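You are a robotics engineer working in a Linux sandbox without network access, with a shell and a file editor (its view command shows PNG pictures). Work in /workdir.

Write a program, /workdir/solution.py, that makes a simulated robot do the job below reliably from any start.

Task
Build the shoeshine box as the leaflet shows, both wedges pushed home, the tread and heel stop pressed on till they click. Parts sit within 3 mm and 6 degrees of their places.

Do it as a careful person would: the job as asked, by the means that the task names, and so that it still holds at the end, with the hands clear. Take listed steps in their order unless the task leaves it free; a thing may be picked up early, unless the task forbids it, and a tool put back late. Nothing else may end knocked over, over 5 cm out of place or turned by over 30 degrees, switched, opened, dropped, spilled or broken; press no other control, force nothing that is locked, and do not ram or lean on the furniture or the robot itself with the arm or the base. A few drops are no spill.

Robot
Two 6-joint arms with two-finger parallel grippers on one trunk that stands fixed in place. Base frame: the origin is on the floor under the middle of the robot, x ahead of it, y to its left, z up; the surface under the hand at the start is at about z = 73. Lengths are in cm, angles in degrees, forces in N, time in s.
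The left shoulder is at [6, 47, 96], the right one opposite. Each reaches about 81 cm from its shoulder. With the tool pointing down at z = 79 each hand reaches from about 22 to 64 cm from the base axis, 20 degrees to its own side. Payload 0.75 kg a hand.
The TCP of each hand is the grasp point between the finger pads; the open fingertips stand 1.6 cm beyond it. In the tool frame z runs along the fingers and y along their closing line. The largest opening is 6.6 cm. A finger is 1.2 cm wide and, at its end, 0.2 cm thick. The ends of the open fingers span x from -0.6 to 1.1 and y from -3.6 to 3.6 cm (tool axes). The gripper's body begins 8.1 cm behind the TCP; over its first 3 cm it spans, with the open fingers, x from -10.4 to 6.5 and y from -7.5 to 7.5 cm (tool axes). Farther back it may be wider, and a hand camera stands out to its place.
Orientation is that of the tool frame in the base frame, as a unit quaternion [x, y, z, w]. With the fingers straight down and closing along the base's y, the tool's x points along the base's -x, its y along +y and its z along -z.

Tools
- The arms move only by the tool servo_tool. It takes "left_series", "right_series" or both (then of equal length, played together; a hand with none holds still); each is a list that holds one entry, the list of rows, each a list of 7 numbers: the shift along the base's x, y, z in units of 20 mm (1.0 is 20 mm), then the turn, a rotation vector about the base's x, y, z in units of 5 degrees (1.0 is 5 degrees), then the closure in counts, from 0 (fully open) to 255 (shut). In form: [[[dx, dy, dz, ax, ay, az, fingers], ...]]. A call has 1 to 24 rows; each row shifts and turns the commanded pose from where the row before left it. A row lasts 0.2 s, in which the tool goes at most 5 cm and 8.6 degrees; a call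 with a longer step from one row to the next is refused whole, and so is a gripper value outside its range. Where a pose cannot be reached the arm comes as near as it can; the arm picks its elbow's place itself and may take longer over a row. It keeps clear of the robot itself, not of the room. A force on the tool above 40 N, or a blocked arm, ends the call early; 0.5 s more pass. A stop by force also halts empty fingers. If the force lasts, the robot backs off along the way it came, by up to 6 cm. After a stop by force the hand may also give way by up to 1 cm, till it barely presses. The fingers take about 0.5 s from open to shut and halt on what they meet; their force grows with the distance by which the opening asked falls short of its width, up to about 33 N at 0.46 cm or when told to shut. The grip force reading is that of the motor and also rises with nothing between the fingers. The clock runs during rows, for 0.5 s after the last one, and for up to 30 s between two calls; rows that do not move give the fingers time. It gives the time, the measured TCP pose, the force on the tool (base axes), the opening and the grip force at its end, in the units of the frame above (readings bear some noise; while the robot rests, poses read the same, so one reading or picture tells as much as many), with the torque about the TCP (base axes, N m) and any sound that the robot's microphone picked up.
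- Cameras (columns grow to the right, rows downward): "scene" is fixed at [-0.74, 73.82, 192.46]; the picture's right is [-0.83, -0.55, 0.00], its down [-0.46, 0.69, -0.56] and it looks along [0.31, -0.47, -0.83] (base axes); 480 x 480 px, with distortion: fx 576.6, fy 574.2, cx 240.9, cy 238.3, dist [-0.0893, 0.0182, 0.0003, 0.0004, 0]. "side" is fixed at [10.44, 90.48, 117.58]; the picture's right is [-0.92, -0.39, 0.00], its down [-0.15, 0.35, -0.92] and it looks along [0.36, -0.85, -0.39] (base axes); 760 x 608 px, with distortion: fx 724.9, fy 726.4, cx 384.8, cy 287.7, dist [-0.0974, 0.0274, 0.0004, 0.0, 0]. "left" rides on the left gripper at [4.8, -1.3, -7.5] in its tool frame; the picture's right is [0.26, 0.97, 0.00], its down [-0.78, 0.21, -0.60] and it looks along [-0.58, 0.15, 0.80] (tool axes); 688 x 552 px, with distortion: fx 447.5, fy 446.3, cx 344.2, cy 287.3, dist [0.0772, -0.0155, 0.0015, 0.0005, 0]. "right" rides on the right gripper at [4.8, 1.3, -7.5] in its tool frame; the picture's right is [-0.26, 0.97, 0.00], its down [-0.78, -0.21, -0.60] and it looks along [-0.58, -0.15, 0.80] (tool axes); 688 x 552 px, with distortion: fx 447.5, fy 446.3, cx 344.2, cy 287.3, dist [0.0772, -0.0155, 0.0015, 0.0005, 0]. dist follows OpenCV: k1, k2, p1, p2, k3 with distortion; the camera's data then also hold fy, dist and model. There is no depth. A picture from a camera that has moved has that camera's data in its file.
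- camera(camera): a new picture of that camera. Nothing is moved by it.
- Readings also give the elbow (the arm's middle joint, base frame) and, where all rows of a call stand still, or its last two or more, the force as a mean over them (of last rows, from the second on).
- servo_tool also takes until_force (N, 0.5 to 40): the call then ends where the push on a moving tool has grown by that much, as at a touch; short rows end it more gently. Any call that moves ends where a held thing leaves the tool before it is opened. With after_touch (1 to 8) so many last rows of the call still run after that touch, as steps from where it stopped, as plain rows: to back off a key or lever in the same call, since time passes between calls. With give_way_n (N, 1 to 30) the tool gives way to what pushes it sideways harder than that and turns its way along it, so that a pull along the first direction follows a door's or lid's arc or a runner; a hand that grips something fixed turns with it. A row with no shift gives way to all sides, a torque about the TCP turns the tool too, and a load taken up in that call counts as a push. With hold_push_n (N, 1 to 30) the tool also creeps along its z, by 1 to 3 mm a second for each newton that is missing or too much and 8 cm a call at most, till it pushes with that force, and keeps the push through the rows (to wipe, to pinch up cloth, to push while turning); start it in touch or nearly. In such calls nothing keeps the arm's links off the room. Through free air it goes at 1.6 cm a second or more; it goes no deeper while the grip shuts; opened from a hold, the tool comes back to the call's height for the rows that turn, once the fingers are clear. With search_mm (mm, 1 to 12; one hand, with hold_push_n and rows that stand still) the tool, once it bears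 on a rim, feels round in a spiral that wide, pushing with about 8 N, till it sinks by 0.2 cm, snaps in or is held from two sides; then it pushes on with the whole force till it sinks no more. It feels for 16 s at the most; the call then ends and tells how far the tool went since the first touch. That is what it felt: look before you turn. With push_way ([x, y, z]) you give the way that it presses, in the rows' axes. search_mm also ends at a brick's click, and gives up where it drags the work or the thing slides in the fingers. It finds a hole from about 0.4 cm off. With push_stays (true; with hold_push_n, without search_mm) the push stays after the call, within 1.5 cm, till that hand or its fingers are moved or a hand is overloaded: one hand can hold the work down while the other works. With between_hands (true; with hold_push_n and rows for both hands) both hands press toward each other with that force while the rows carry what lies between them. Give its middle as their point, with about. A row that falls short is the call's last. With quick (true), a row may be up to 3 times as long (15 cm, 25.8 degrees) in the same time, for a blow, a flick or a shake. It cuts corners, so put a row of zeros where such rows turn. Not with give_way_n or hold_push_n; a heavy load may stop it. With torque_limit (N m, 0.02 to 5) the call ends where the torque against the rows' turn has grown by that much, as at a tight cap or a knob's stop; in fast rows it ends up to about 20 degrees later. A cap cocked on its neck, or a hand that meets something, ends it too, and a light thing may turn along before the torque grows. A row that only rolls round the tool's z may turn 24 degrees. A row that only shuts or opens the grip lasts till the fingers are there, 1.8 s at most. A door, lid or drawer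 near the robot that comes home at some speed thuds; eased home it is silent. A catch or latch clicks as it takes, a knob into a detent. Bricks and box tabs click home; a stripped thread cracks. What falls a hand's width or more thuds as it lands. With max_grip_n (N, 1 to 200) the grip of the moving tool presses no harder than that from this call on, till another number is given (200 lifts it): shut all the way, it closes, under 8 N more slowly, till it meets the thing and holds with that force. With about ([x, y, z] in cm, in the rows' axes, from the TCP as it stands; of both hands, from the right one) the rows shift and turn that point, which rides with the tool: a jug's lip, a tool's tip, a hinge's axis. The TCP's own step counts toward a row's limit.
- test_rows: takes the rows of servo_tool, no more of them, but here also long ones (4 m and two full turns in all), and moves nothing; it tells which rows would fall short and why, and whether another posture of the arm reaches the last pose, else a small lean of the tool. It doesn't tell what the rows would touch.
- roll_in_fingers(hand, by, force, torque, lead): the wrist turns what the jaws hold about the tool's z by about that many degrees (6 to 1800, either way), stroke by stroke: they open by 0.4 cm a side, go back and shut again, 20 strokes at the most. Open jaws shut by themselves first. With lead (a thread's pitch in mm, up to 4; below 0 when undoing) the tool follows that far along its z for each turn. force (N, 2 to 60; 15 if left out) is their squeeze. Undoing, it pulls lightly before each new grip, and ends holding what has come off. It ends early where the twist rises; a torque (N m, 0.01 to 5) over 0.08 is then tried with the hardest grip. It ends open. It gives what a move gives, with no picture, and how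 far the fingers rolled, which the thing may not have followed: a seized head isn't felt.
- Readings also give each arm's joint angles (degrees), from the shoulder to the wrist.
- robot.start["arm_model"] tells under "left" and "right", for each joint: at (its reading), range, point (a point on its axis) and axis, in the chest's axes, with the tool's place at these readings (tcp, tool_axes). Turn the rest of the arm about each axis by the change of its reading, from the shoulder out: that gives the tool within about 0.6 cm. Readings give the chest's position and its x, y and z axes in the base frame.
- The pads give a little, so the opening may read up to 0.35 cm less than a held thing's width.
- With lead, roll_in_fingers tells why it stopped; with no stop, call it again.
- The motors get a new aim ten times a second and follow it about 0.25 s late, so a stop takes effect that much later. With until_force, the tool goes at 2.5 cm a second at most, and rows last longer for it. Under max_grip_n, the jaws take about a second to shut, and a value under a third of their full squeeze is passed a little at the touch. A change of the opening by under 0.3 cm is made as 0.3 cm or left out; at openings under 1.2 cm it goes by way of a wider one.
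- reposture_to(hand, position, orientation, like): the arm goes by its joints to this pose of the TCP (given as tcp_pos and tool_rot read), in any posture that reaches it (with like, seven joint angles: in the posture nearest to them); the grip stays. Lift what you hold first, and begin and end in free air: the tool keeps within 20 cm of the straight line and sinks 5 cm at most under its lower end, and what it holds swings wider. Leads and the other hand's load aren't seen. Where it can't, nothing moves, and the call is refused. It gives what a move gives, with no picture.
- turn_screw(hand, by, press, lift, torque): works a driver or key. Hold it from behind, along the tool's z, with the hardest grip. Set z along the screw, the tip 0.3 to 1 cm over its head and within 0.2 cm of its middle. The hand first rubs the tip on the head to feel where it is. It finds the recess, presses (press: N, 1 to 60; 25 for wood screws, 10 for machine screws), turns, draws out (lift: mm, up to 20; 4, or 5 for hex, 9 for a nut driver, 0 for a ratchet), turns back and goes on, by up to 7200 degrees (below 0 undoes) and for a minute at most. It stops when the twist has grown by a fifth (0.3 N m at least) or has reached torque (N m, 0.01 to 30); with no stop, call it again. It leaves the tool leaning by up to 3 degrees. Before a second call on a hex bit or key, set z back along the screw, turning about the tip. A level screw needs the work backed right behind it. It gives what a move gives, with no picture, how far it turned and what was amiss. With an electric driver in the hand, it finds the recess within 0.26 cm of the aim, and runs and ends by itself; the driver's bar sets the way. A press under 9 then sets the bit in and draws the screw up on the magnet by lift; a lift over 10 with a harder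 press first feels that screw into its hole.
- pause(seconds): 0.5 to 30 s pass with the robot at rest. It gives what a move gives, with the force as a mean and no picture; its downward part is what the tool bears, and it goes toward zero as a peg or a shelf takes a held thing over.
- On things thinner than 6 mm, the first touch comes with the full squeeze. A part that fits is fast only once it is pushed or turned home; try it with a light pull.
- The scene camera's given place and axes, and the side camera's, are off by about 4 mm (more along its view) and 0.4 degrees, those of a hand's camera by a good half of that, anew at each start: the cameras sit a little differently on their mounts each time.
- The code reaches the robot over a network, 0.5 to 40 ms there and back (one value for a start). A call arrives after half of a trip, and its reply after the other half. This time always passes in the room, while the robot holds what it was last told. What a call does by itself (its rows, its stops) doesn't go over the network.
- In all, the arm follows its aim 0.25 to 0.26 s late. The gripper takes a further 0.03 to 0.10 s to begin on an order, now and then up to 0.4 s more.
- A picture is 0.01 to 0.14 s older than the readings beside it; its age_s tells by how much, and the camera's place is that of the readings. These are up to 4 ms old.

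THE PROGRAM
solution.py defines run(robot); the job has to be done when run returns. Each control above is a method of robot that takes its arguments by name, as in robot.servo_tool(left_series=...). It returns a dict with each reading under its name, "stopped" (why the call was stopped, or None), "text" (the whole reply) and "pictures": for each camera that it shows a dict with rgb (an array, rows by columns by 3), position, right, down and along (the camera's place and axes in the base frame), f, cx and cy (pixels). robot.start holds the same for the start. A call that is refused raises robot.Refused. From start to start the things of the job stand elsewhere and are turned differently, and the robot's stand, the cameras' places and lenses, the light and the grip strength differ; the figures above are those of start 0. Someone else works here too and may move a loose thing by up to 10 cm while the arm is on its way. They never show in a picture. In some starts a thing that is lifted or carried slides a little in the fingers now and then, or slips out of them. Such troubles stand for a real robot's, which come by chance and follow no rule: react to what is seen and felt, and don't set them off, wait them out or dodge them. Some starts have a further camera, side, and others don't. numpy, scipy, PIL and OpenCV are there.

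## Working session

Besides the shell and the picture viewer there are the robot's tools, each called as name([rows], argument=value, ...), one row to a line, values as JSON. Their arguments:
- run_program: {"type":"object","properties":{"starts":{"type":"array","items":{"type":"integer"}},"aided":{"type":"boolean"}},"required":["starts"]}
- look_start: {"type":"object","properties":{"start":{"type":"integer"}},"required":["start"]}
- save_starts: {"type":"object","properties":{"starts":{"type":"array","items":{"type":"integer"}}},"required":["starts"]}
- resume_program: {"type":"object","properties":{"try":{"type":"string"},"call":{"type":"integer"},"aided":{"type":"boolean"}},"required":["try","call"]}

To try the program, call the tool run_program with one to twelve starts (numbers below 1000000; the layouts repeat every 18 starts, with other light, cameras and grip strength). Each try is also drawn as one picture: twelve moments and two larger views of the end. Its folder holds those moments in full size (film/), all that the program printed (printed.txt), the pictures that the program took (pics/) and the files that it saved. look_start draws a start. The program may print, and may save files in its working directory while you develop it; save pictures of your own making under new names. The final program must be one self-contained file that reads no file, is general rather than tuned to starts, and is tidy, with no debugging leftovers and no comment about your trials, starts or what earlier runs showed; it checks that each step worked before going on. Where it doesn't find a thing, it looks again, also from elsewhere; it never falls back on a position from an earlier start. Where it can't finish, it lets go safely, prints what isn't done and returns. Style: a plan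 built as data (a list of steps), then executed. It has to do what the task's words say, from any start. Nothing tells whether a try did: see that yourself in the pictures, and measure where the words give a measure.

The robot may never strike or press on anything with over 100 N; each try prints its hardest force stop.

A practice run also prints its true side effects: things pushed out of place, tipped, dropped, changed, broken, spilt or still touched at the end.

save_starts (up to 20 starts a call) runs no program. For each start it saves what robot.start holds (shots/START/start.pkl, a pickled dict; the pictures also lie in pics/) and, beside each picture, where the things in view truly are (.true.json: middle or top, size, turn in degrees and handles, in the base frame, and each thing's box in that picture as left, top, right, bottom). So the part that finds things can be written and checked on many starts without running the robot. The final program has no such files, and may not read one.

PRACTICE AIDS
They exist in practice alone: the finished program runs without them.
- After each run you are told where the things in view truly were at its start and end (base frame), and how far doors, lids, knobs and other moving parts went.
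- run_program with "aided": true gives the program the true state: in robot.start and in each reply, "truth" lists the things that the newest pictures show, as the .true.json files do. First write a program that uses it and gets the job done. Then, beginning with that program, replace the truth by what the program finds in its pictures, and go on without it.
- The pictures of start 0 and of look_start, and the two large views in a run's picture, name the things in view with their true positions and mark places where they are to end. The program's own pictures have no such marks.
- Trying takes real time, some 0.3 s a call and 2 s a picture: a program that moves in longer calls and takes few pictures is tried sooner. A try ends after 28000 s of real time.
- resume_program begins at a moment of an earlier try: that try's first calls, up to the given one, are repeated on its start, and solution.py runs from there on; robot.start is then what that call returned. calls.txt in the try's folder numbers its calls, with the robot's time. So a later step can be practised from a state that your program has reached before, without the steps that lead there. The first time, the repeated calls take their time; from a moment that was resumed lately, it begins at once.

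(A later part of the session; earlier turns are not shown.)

View /tmp/a.png

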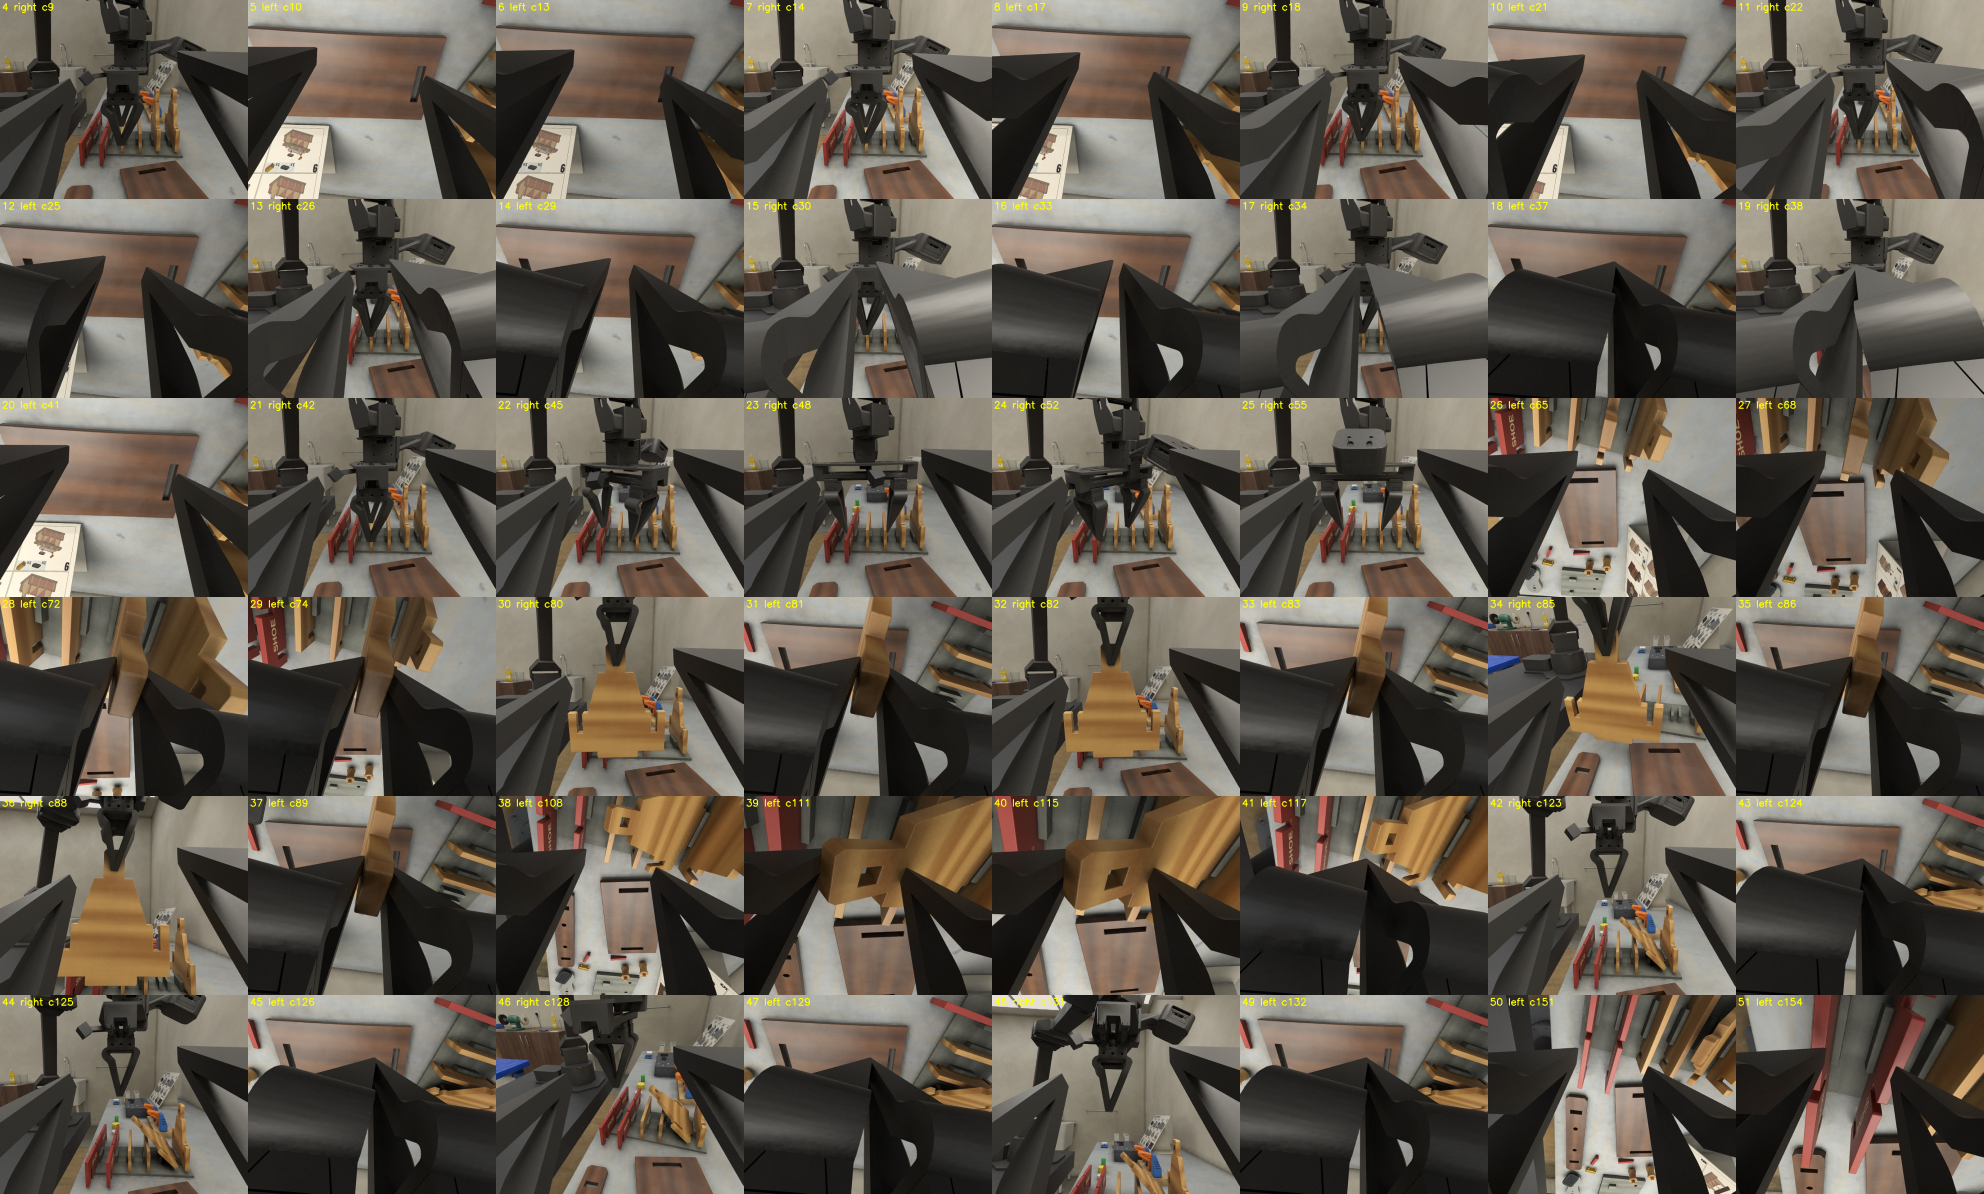

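View /tmp/b.png

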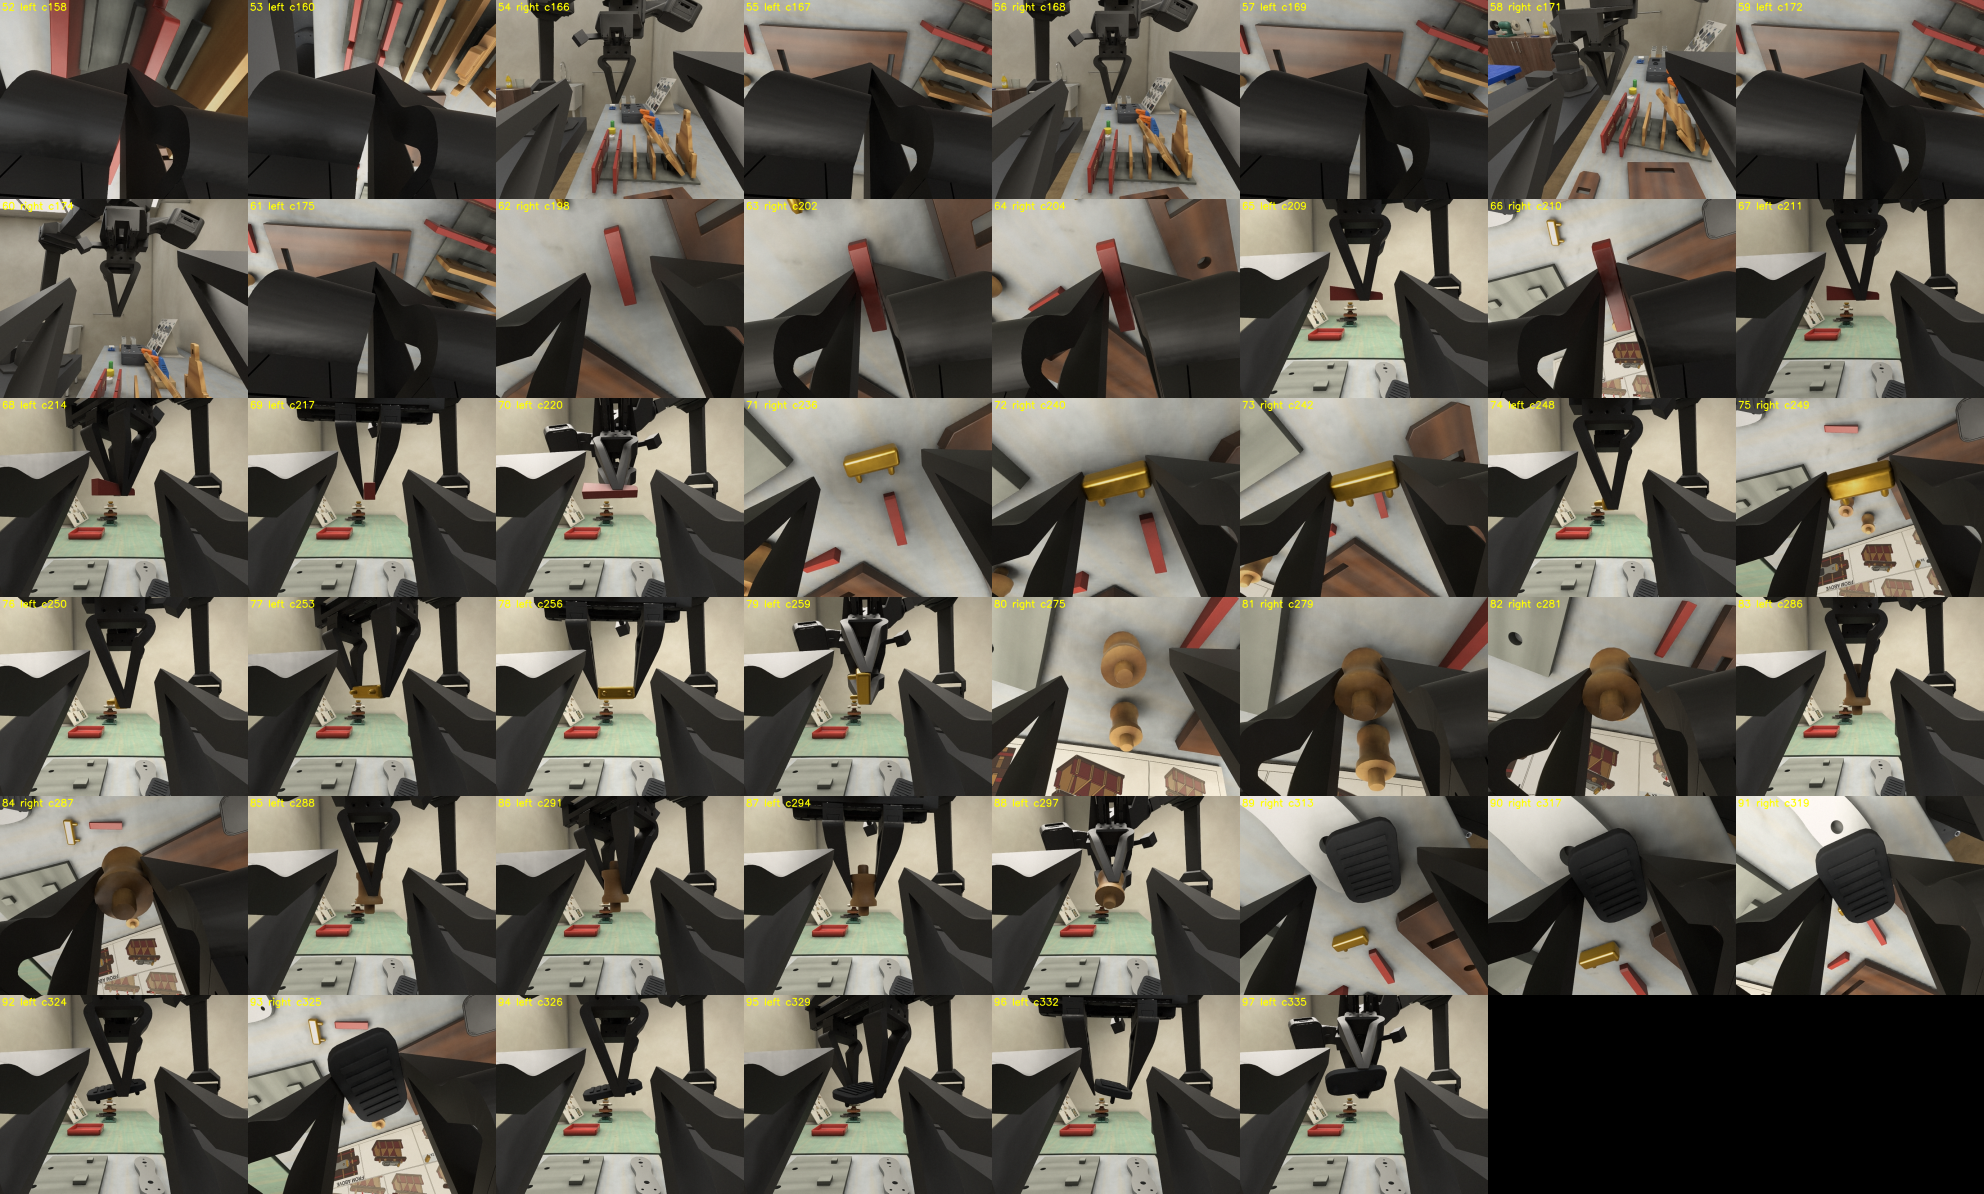

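```bash
cd /workdir; cat > /tmp/r2.py <<'E'
import sys; sys.path.insert(0,'/tmp')
from rect import *
X['004_start17']=X['003_start17']
def views2(run):
    L=readlog(f'/workdir/runs/{run}/log.pkl'); out=[]
    for n,kw,r in L:
        if 'left_tcp_pos' in r: last=r
        for c,p in r['pictures'].items():
            d={}
            for h in SIGN:
                q=ik(h,pose(last,h)); q=joints(last,h) if q is None else q; d[h]=fk(h,q+np.array(X[run][h][:6]))
            out.append(d)
    return out
V,tr=views('004_start17'); H=views2('004_start17')
XZ=frame(np.c_[[1,0,0],[0,0,-1],[0,1,0]]); YZ=frame(np.c_[[0,1,0],[0,0,-1],[-1,0,0]])
if __name__=='__main__':
    a=rect(*V[30],H[30]['left']@frame(p=[0,-0.6,0])@XZ,-9.5,9.5,-19,3,50)
    b=rect(*V[4],H[4]['left']@XZ,-13,9,-3,24,40); c=rect(*V[23],H[23]['left']@YZ,-9,9,-3,24,40)
    cv2.imwrite('/tmp/a.png',a); cv2.imwrite('/tmp/b.png',np.hstack([b,c]))
    ims=[rect(*V[k],H[k]['right']@frame(p=o)@F,-4,4,-4,3,62) for k,F,o in ((65,XZ,[0,.5,0]),(69,YZ,[0,0,0]),(78,YZ,[0,0,0]),(79,XZ,[0,2,0]),(83,XZ,[0,0,0]),(87,YZ,[0,0,0]),(92,XZ,[0,0,0]),(96,YZ,[0,0,0]))]
    ims=[np.clip(255*(i/255.)**0.7,0,255).astype(np.uint8) for i in ims]
    sheet(ims,4,1,'/tmp/c.png')
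E
python3 /tmp/r2.py
```

```text
(no output)
```

View /tmp/a.png

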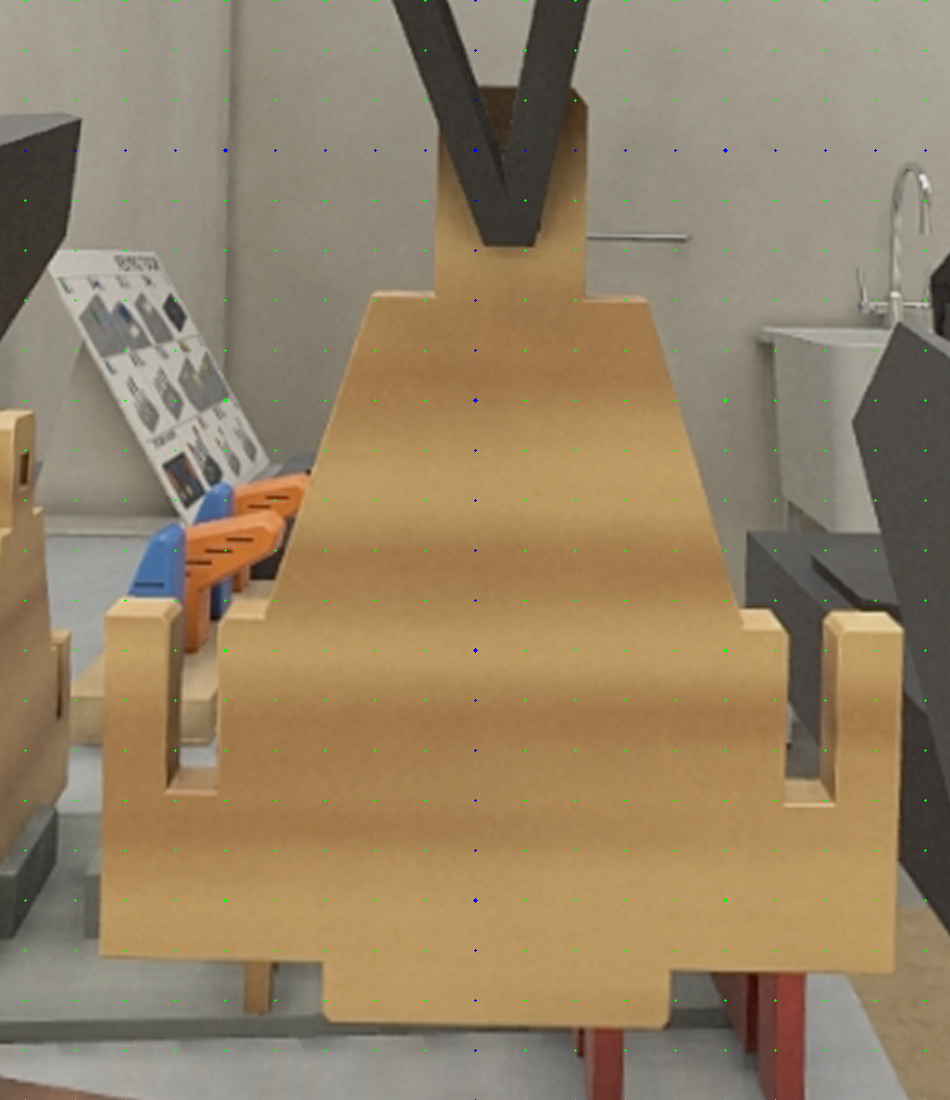

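View /tmp/b.png

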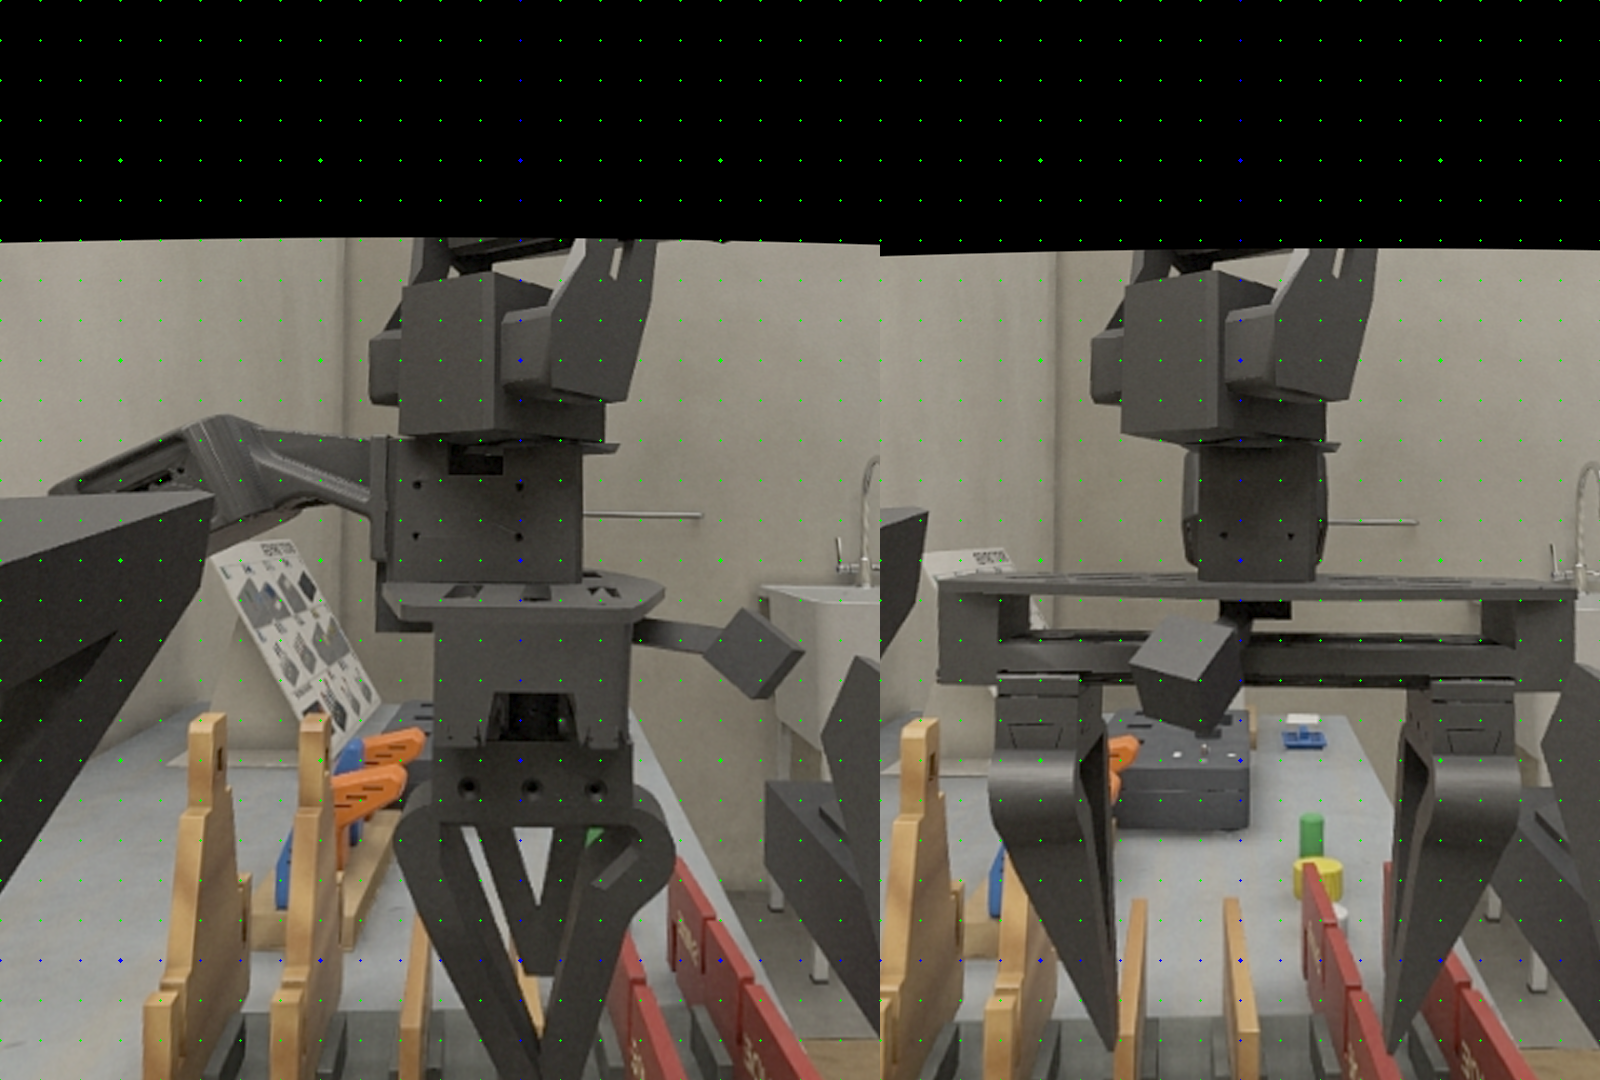

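View /tmp/c.png

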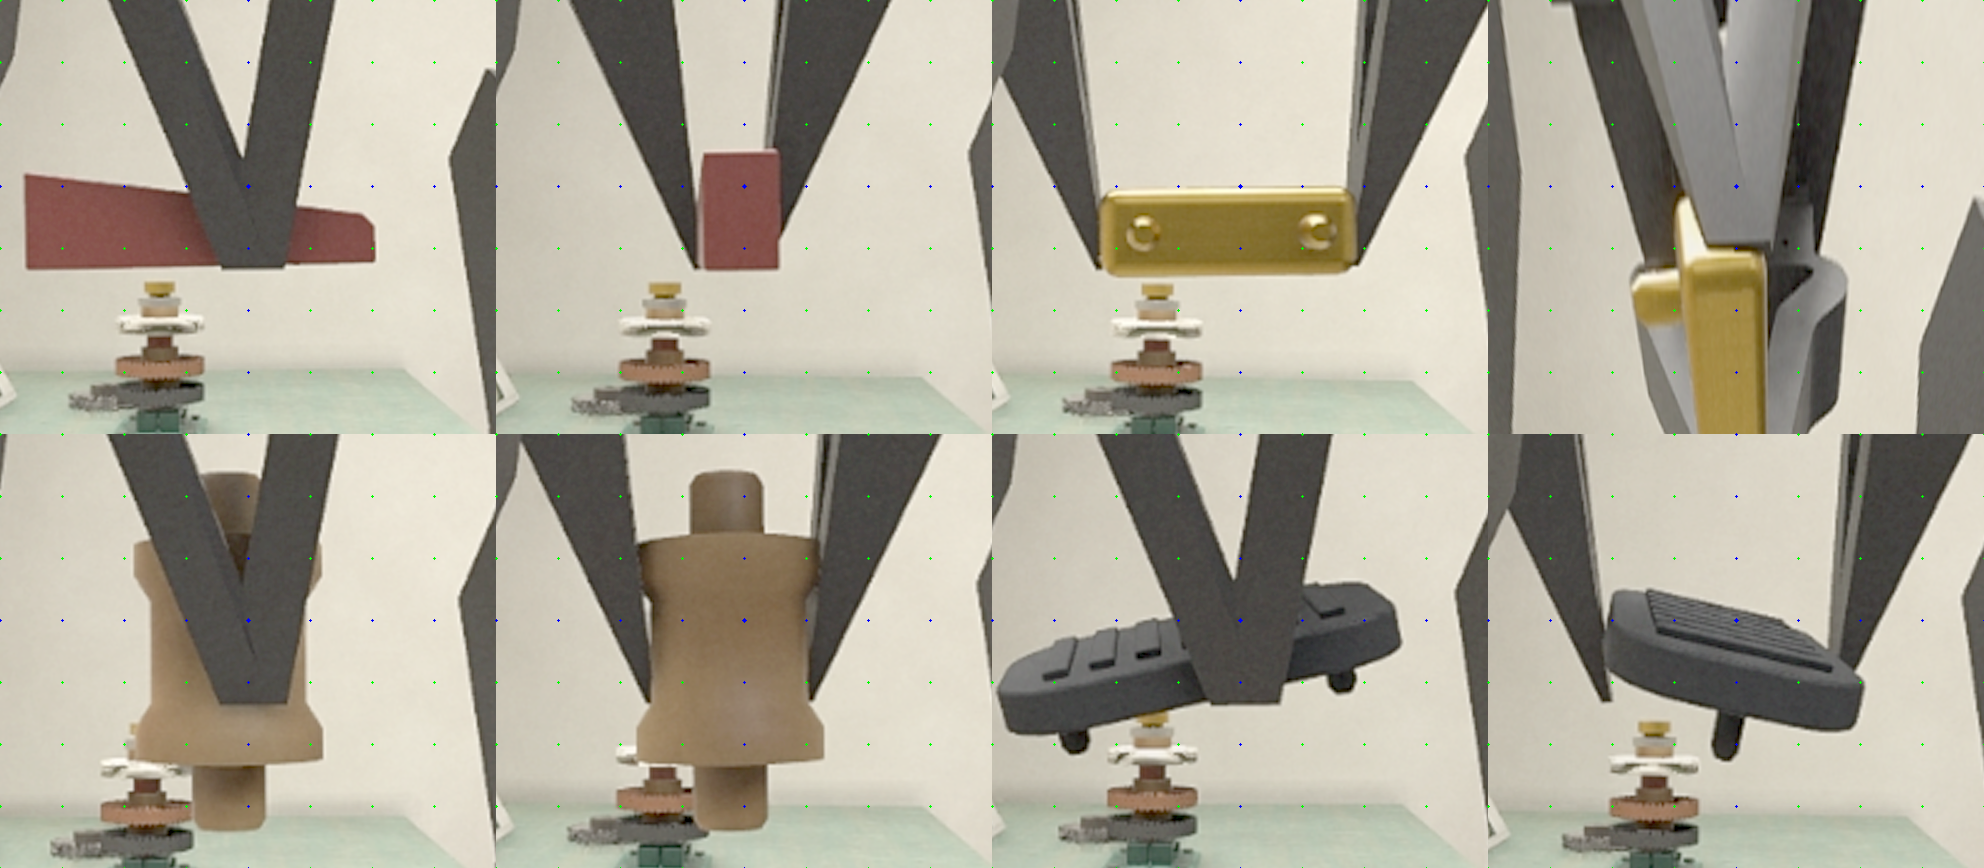

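```bash
cd /workdir
cat > solution.py <<'E'
import sys; sys.path.insert(0,'/workdir/dev')
from kin import *
np.set_printoptions(precision=2,suppress=True,linewidth=160)
OFF={'left':np.array([1.32,0,-0.32,-4.76,1.43,-4.25]),'right':np.array([-0.72,-0.3,-0.73,3.05,1.82,-2.19])}
def run(robot):
    sys.stdout=open('out.txt','w',buffering=1)
    robot=Log(robot); m=Simple(robot); rng=np.random.default_rng(0)
    th={}
    for t in robot.start['truth']: th.setdefault(t['name'],[]).append(frame(rz(t['yaw']),t['centre']))
    down=np.diag([-1.,1,-1])
    def go(h,T,joint=False,fix=1,**kw):
        q=ik(h,T)
        if q is None: print('no ik',h,T[:3,3]); return
        G=fk(h,q-OFF[h]); m.cmd[h]=pose(m.r,h)
        m.goq(h,G) if joint else m.go(h,G,**kw)
        for _ in range(fix):
            m.cmd[h]=pose(m.r,h); m.go(h,G)
    def grip(h,g):
        m.grip[h]=g; m.r=robot.servo_tool(**{h+'_series':[[[0]*6+[g]]*4]}); print('grip',g,m.r[h+'_opening'],m.r[h+'_finger_force'])
    up=lambda T,d:frame(T[:3,:3],T[:3,3]+[0,0,d])
    park={h:frame(rz(20*SIGN[h])@down,[32,-36*SIGN[h],105]) for h in SIGN}
    for h in SIGN: m.go(h,frame(m.cmd[h][:3,:3],[*m.cmd[h][:2,3],105])); m.goq(h,park[h])
    h='right'
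    G=frame(rz(90)@ry(-30)@down,[42,0,92]); m.goq(h,G); q0=ik(h,G); print('q0',q0)
    def qnow(): return ik(h,pose(m.r,h))
    def play(qs):
        rows=[]
        for q in qs:
            T=fk(h,q); rows+=m.rows(h,T,4.5,8); m.cmd[h]=T
        m.r=robot.servo_tool(right_series=[rows])
    print('err',qnow()-q0,m.err(h))
    for j in range(6):
        out=[]
        for d in np.r_[0.2:1.3:0.2,1.0:-1.3:-0.2,0]:
            q=q0.copy(); q[j]+=d; play([q]); out.append(qnow()[j]-q0[j])
        print(j,np.array(out))
    for amp,n in ((0.6,6),(1.2,8),(1.2,14)):
        for k in range(6):
            q=q0+rng.normal(0,2,6); play([q,q])
            play([q0,q0]); e=m.err(h)
            play([q0+amp*np.array([.6,.6,.6,1,1,1])*(-1)**i*(1-i/n) for i in range(n)]+[q0]); print('dither',amp,n,e,m.err(h),m.r['right_wrist_force'])
    for k in range(4):
        m.r=robot.pause(seconds=3); print('pause',m.err(h))
    for k in range(5):
        q=q0+rng.normal(0,2,6); play([q,q]); play([q0,q0]); es=[m.err(h)[:3]]
        for i in range(5):
            m.cmd[h]=pose(m.r,h); m.go(h,G); es.append(m.err(h)[:3])
        print('iter',*es)
    m.cmd[h]=pose(m.r,h)
    for p,az,el,d in (([15,-10,80],150,40,30),([15,-20,80],130,15,32),([12,10,80],130,25,45),([36,36,78],95,25,40)):
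        go('right',view('right',p,az,el,d,180),True,0); robot.camera(camera='right')
    go('right',park['right'],True)
    F=th['box floor'][0]; G=F@frame(rz(90)@down,[13.1,0,0.9]); G=G if ik('left',G) is not None and abs(ik('left',G)[5])<100 else G@frame(rz(180))
    print(ik('left',G))
    grip('left',140); go('left',up(G,22),True); go('left',up(G,2.5),fix=3); robot.camera(camera='left'); go('left',G,step=0.5); grip('left',255); robot.camera(camera='left')
    X=inv(F)@G
    for p,a in (([45,2],102),([43,-1],80),([43,-1],60)):
        go('left',frame(rz(a),[*p,F[2,3]])@X,fix=0,step=1,turn=2); r=robot.camera(camera='scene'); print(p,a,m.err('left'),m.r['left_wrist_force'],m.r['left_torque'],m.r['left_opening'],[(t['centre'],t['yaw']) for t in r['truth'] if t['name']=='box floor'])
    grip('left',140); m.cmd['left']=pose(m.r,'left'); m.go('left',up(m.cmd['left'],22)); go('left',park['left'],True)
    for name,k,z,lift,dz in (('end board',0,91.5,10,-8),('divider',0,79.8,20,-2),('red side board',1,79.8,20,-2))[1:]:
        B=th[name][k]; G=frame(B[:3,:3]@down,[*B[:2,3],z]); grip('left',130)
        go('left',up(G,lift),True); go('left',up(G,4),fix=2); go('left',G); grip('left',255)
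        go('left',up(G,lift),fix=0); robot.camera(camera='left')
        S=frame(rz(0)@down,[36,12,102]); go('left',S,True)
        for az,el,d in [(90,10,30),(80,12,30),(105,30,28)]:
            go('right',view('right',[36,12,100],az,el,d,180),True,0); robot.camera(camera='right')
        go('right',park['right'],True)
        if name=='divider':
            go('left',frame(down,[40,5,90]),True); go('left',frame(down,[40,5,81])); grip('left',0); go('left',frame(down,[40,5,100]))
E
```

```text
(no output)
```

run_program(starts=[17], aided=true)

```text
start 17: the program ran to its end; ended at 380 s after 302 calls; force stops 2, the hardest at 42 N; side effects: shine side1 is still touched; picture: runs/005_start17/film.png
truly, at the start (base frame, cm): box floor middle [45.2, 8.3, 73.8], turned 102.0 degrees; red side board middle [24.9, 36.9, 77.3], turned -94.0 degrees; red side board middle [30.3, 36.5, 77.3], turned -94.0 degrees; divider middle [35.7, 36.2, 77.3], turned -94.0 degrees; divider middle [41.1, 35.8, 77.3], turned -94.0 degrees; end board middle [46.5, 35.4, 83.2], turned -94.0 degrees; end board middle [51.8, 35.1, 83.2], turned -94.0 degrees; bridge board middle [26.1, -1.1, 73.7], turned -88.0 degrees; red wedge middle [44.5, -10.3, 73.8], turned -175.0 degrees; pillar middle [48.0, -15.3, 75.8], turned -39.0 degrees; red wedge middle [33.3, -12.0, 73.8], turned 76.0 degrees; pillar middle [53.9, -12.1, 75.8], turned -167.0 degrees; footrest middle [27.0, -31.5, 73.6], turned -90.0 degrees; brass heel stop middle [32.9, -17.8, 73.7], turned 74.0 degrees; rubber tread middle [25.9, -23.7, 74.6], turned 63.0 degrees; board stand middle [38.4, 36.0, 74.6], turned -94.0 degrees
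truly, at the end (base frame, cm): box floor middle [43.9, -3.1, 73.8], turned 67.0 degrees; red side board middle [25.0, 36.9, 77.3], turned -94.0 degrees; red side board middle [35.8, 11.2, 99.1], turned 0.0 degrees; divider middle [40.1, 4.3, 78.2], turned 0.0 degrees; divider middle [41.2, 35.8, 77.3], turned -94.0 degrees; end board middle [46.6, 35.4, 83.2], turned -94.0 degrees; end board middle [51.9, 35.1, 83.2], turned -94.0 degrees; bridge board middle [26.1, -1.1, 73.7], turned -88.0 degrees; red wedge middle [42.6, -18.2, 73.8], turned 157.0 degrees; pillar middle [45.0, -20.3, 75.8], turned 30.0 degrees; red wedge middle [31.3, -11.2, 73.8], turned 67.0 degrees; pillar middle [53.4, -16.5, 75.8], turned -107.0 degrees; footrest middle [27.0, -31.5, 73.6], turned -90.0 degrees; brass heel stop middle [32.9, -17.8, 73.7], turned 74.0 degrees; rubber tread middle [25.9, -23.7, 74.6], turned 63.0 degrees; fittings board middle [46.8, -31.8, 74.2], turned -90.0 degrees
```

```bash
cd /workdir; cut -c1-190 runs/005_start17/out.txt; python3 dev/sheet.py 005_start17 4:22 6 0.42
```

```text
q0 [ 45.78  36.24  67.95  24.88  55.96 -54.67]
err [-0.41  0.22 -0.34  0.72  2.16 -0.05] [-3.1  -4.   -1.3  -0.67  1.92  0.35]
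0 [-0.4  -0.13  0.07  0.34  0.43  0.55  0.57  0.34  0.26 -0.05 -0.04 -0.44 -0.48 -0.68 -0.88 -1.13 -1.33 -1.55 -0.56]
1 [0.8  0.86 1.28 1.37 1.39 1.48 1.73 1.74 1.73 1.76 1.78 1.76 1.74 1.73 1.65 1.47 1.41 0.87 0.76]
2 [-1.06 -0.68 -0.43 -0.24 -0.21 -0.22 -0.07 -0.01 -0.19 -0.12 -0.43 -0.5  -0.86 -1.06 -1.37 -1.6  -1.68 -1.93 -1.24]
3 [ 0.75  0.88  1.44  1.44  1.44  1.93  2.1   2.01  2.01  1.4   1.3   1.3   0.93  0.93  0.52  0.36  0.24 -0.28  0.4 ]
4 [2.26 2.27 3.08 3.13 3.14 3.62 3.65 3.47 3.21 3.03 2.72 2.42 2.31 2.57 1.54 1.52 1.55 1.22 1.88]
5 [-0.43 -0.08 -0.09  0.26  0.16  0.75  0.75  0.75  0.56  0.49  0.01 -0.31 -0.31 -0.87 -0.92 -0.9  -0.9  -1.18 -0.26]
dither 0.6 6 [-2.1  -2.   -2.8  -0.67  2.12  0.23] [-1.3  -2.7  -3.1  -0.83  1.84  0.66] [0.6, 0.6, -0.4]
dither 0.6 6 [  0.5   -4.1  -14.2   -1.26   2.31   0.45] [ -1.6   -2.4  -11.6   -1.34   2.59   0.36] [9.5, 9.1, -3.4]
dither 0.6 6 [-1.6   0.1  -9.8  -0.9   2.11  0.57] [ -2.6   -1.8  -10.3   -1.26   2.54   0.85] [-0.8, -0.7, -3.2]
dither 0.6 6 [ -1.4   -2.3  -14.4   -1.24   2.69   0.3 ] [ -1.2   -2.5  -14.6   -1.24   2.45   0.57] [11.9, 11.1, -2.5]
dither 0.6 6 [  0.1   -2.7  -11.7   -1.16   2.01   0.62] [ -2.7   -2.5  -12.4   -1.42   2.43   0.65] [2.9, 3.7, -4.6]
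dither 0.6 6 [-2.5  -2.4  -9.7  -0.93  2.69  0.3 ] [-1.   -3.1  -9.2  -1.    2.17  0.67] [5.9, 5.5, -1.1]
dither 1.2 8 [ -4.6   -2.7  -12.7   -1.24   2.65   0.46] [-1.9  -2.5  -9.2  -0.93  2.09  0.64] [2.7, 2.3, -2.1]
dither 1.2 8 [ -2.4   -3.5  -12.1   -1.16   2.3    0.2 ] [-3.2  -1.9  -9.6  -1.    2.17  0.67] [-4.2, -3.8, -3.9]
dither 1.2 8 [  0.    -4.5  -20.5   -1.65   2.75   0.4 ] [ -2.4   -2.6  -13.3   -1.26   2.58   0.69] [1.0, 1.7, -6.2]
dither 1.2 8 [ -3.9   -0.6  -16.    -1.08   2.49   0.42] [ -4.    -1.5  -12.4   -1.16   2.48   0.75] [13.5, 13.0, -3.0]
dither 1.2 8 [-3.6  -4.9  -0.7  -0.83  1.6   0.93] [-1.5  -1.5   0.3  -0.16  1.48  0.73] [-3.1, -2.2, 1.3]
dither 1.2 8 [ -1.7   -5.9  -16.3   -1.99   2.73   0.48] [ -1.1   -2.9  -11.    -1.32   2.37   0.55] [13.1, 11.8, -1.0]
dither 1.2 14 [-1.6  -1.9  -3.5  -0.75  1.45  0.56] [-1.8  -1.9  -3.1  -0.59  1.76  0.64] [-9.0, -8.2, -2.8]
dither 1.2 14 [ -2.4   -4.2  -16.7   -2.01   2.59   0.36] [ -1.4   -3.1  -11.7   -1.18   2.15   0.74] [-1.0, -1.3, -4.2]
dither 1.2 14 [ -3.9   -3.2  -14.8   -1.42   2.82   0.42] [-0.5  -2.7  -8.   -1.34  2.04  0.55] [-5.9, -5.8, -4.9]
dither 1.2 14 [  1.4   -3.5  -14.8   -1.65   2.55   0.51] [ -0.3   -1.7  -10.9   -1.26   2.27   0.61] [1.2, 2.6, -4.0]
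dither 1.2 14 [ 0.   -1.1  -7.3  -0.9   1.72  0.8 ] [-1.1  -2.5  -9.8  -1.16  2.13  0.82] [2.5, 3.1, -2.5]
dither 1.2 14 [ 0.5  -2.6   0.6  -0.49  1.59  0.34] [-1.7  -1.7  -3.3  -0.75  1.8   0.48] [-9.9, -9.6, -2.9]
pause [-1.1  -1.3  -2.3  -0.75  1.8   0.48]
pause [-0.8  -1.1  -1.9  -0.75  1.8   0.48]
pause [-0.7  -0.7  -1.7  -0.59  1.8   0.48]
pause [-0.6  -0.6  -1.5  -0.51  1.72  0.46]
iter [-0.4  1.8 -1.7] [ -0.4  -1.3 -11. ] [ 1.3 -1.2 -0.9] [ 0.8 -1.1 -0.7] [-1.5 -0.3 -0.5] [-1.9  0.2  0. ]
iter [-0.6 -3.   8.2] [0.5 1.  5.7] [0.3 1.1 2.7] [ 0.4  0.9 -0.4] [-0.7  1.2 -1.2] [-0.2  0.5 -1.5]
iter [  1.3  -3.3 -13.7] [-1.   0.1 -5.6] [0.  1.6 2.1] [0.6 1.8 5. ] [-0.2  0.2  0.6] [-0.1 -0.4  0.2]
iter [1.1 0.5 2. ] [-1.9 -1.1  1.4] [-1.5 -1.4  1.6] [1.1 0.1 2.5] [ 1.2 -0.1  2.4] [ 0.6 -0.7  1.6]
iter [ -2.2  -2.5 -17.8] [1.4 1.1 0.6] [1.6 1.4 5.1] [-0.5  1.8  2.9] [-2.   1.2  0.7] [-1.8 -0.9  1.4]
stopped stopped in row 11 (right hand): the force on the tool passed its limit at 42 N (the readings are from after the stop); the commanded pose is now the measured one
[35.36 38.55 96.01 -0.   45.44 47.36]
grip 140 2.99 0.1
stopped stopped in row 1 (left hand): the force on the tool passed its limit at 40 N (the readings are from after the stop); the commanded pose is now the measured one
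grip 255 1.84 28.0
[45, 2] 102 [ 9.61  9.94  6.86  0.05 -0.65  0.75] [-9.5, 14.0, 12.4] [-0.25, -0.23, -0.01] 1.84 [([46.2, 2.7, 73.8], 103.0)]
[43, -1] 80 [4.82 4.61 2.8  0.01 0.34 3.72] [-13.9, 16.7, 16.8] [-0.03, -0.16, 0.39] 1.89 [([45.1, -0.9, 73.8], 87.0)]
[43, -1] 60 [-5.58 -9.27  2.63 -0.58  0.2   0.58] [-13.8, 15.7, 19.0] [0.25, 0.22, 0.65] 1.98 [([44.0, -2.9, 73.8], 67.0)]
grip 140 2.9 0.0
grip 130 3.27 0.1
grip 255 0.81 28.0
grip 0 6.6 0.0
grip 130 3.2 0.0
grip 255 0.83 27.8
```

View /tmp/a.png

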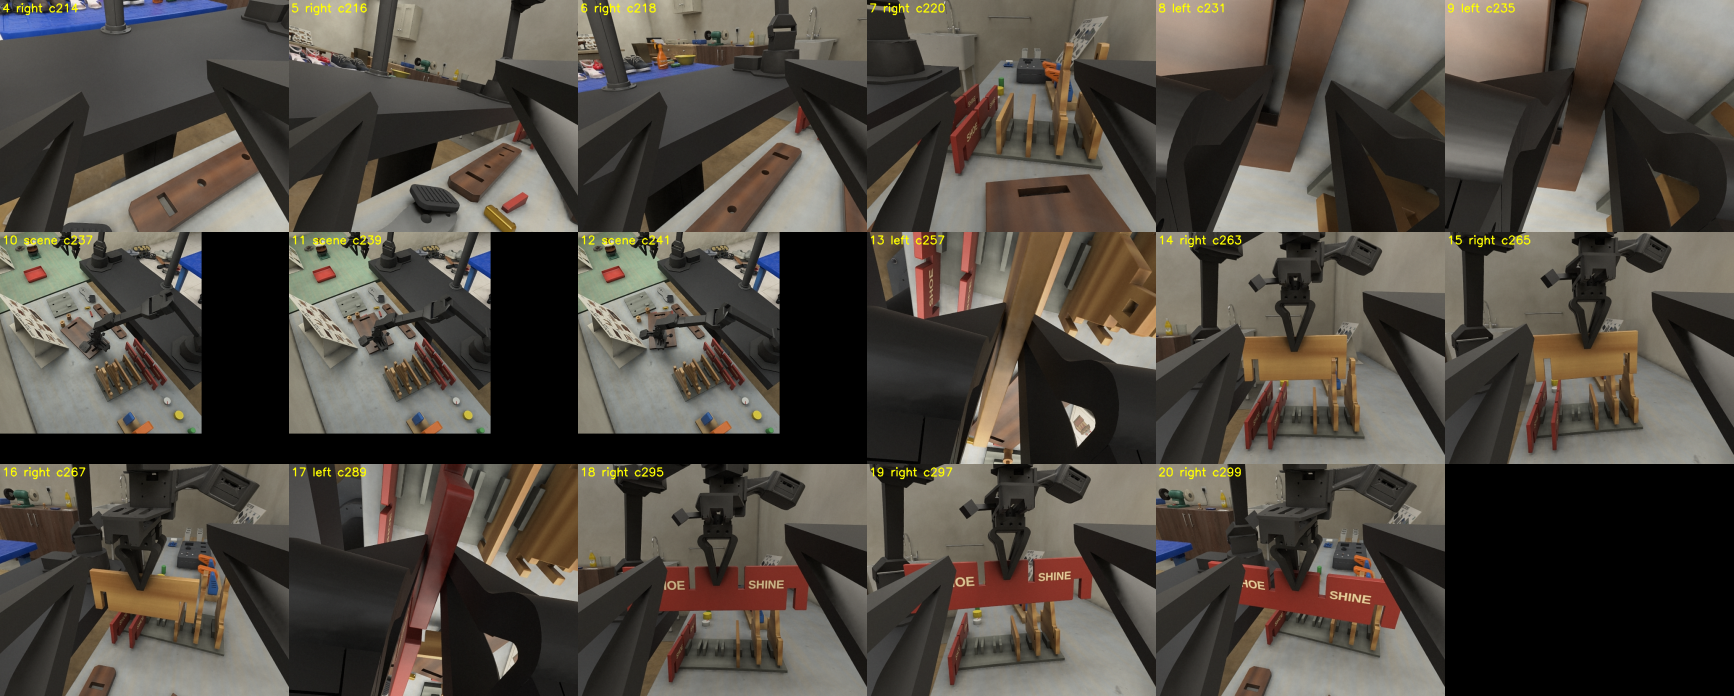

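```bash
cd /workdir
cat > /tmp/r3.py <<'E'
import sys; sys.path.insert(0,'/tmp')
from r2 import *
X['005_start17']=X['003_start17']
V,tr=views('005_start17'); H=views2('005_start17')
a=rect(*V[14],H[14]['left']@frame(p=[0,-0.45,0])@XZ,-15,15,-7,2,60); b=rect(*V[18],H[18]['left']@frame(p=[0,-0.45,0])@XZ,-15,15,-7,2,60)
cv2.imwrite('/tmp/b.png',np.vstack([a,b]))
E
python3 /tmp/r3.py
```

```text
(no output)
```

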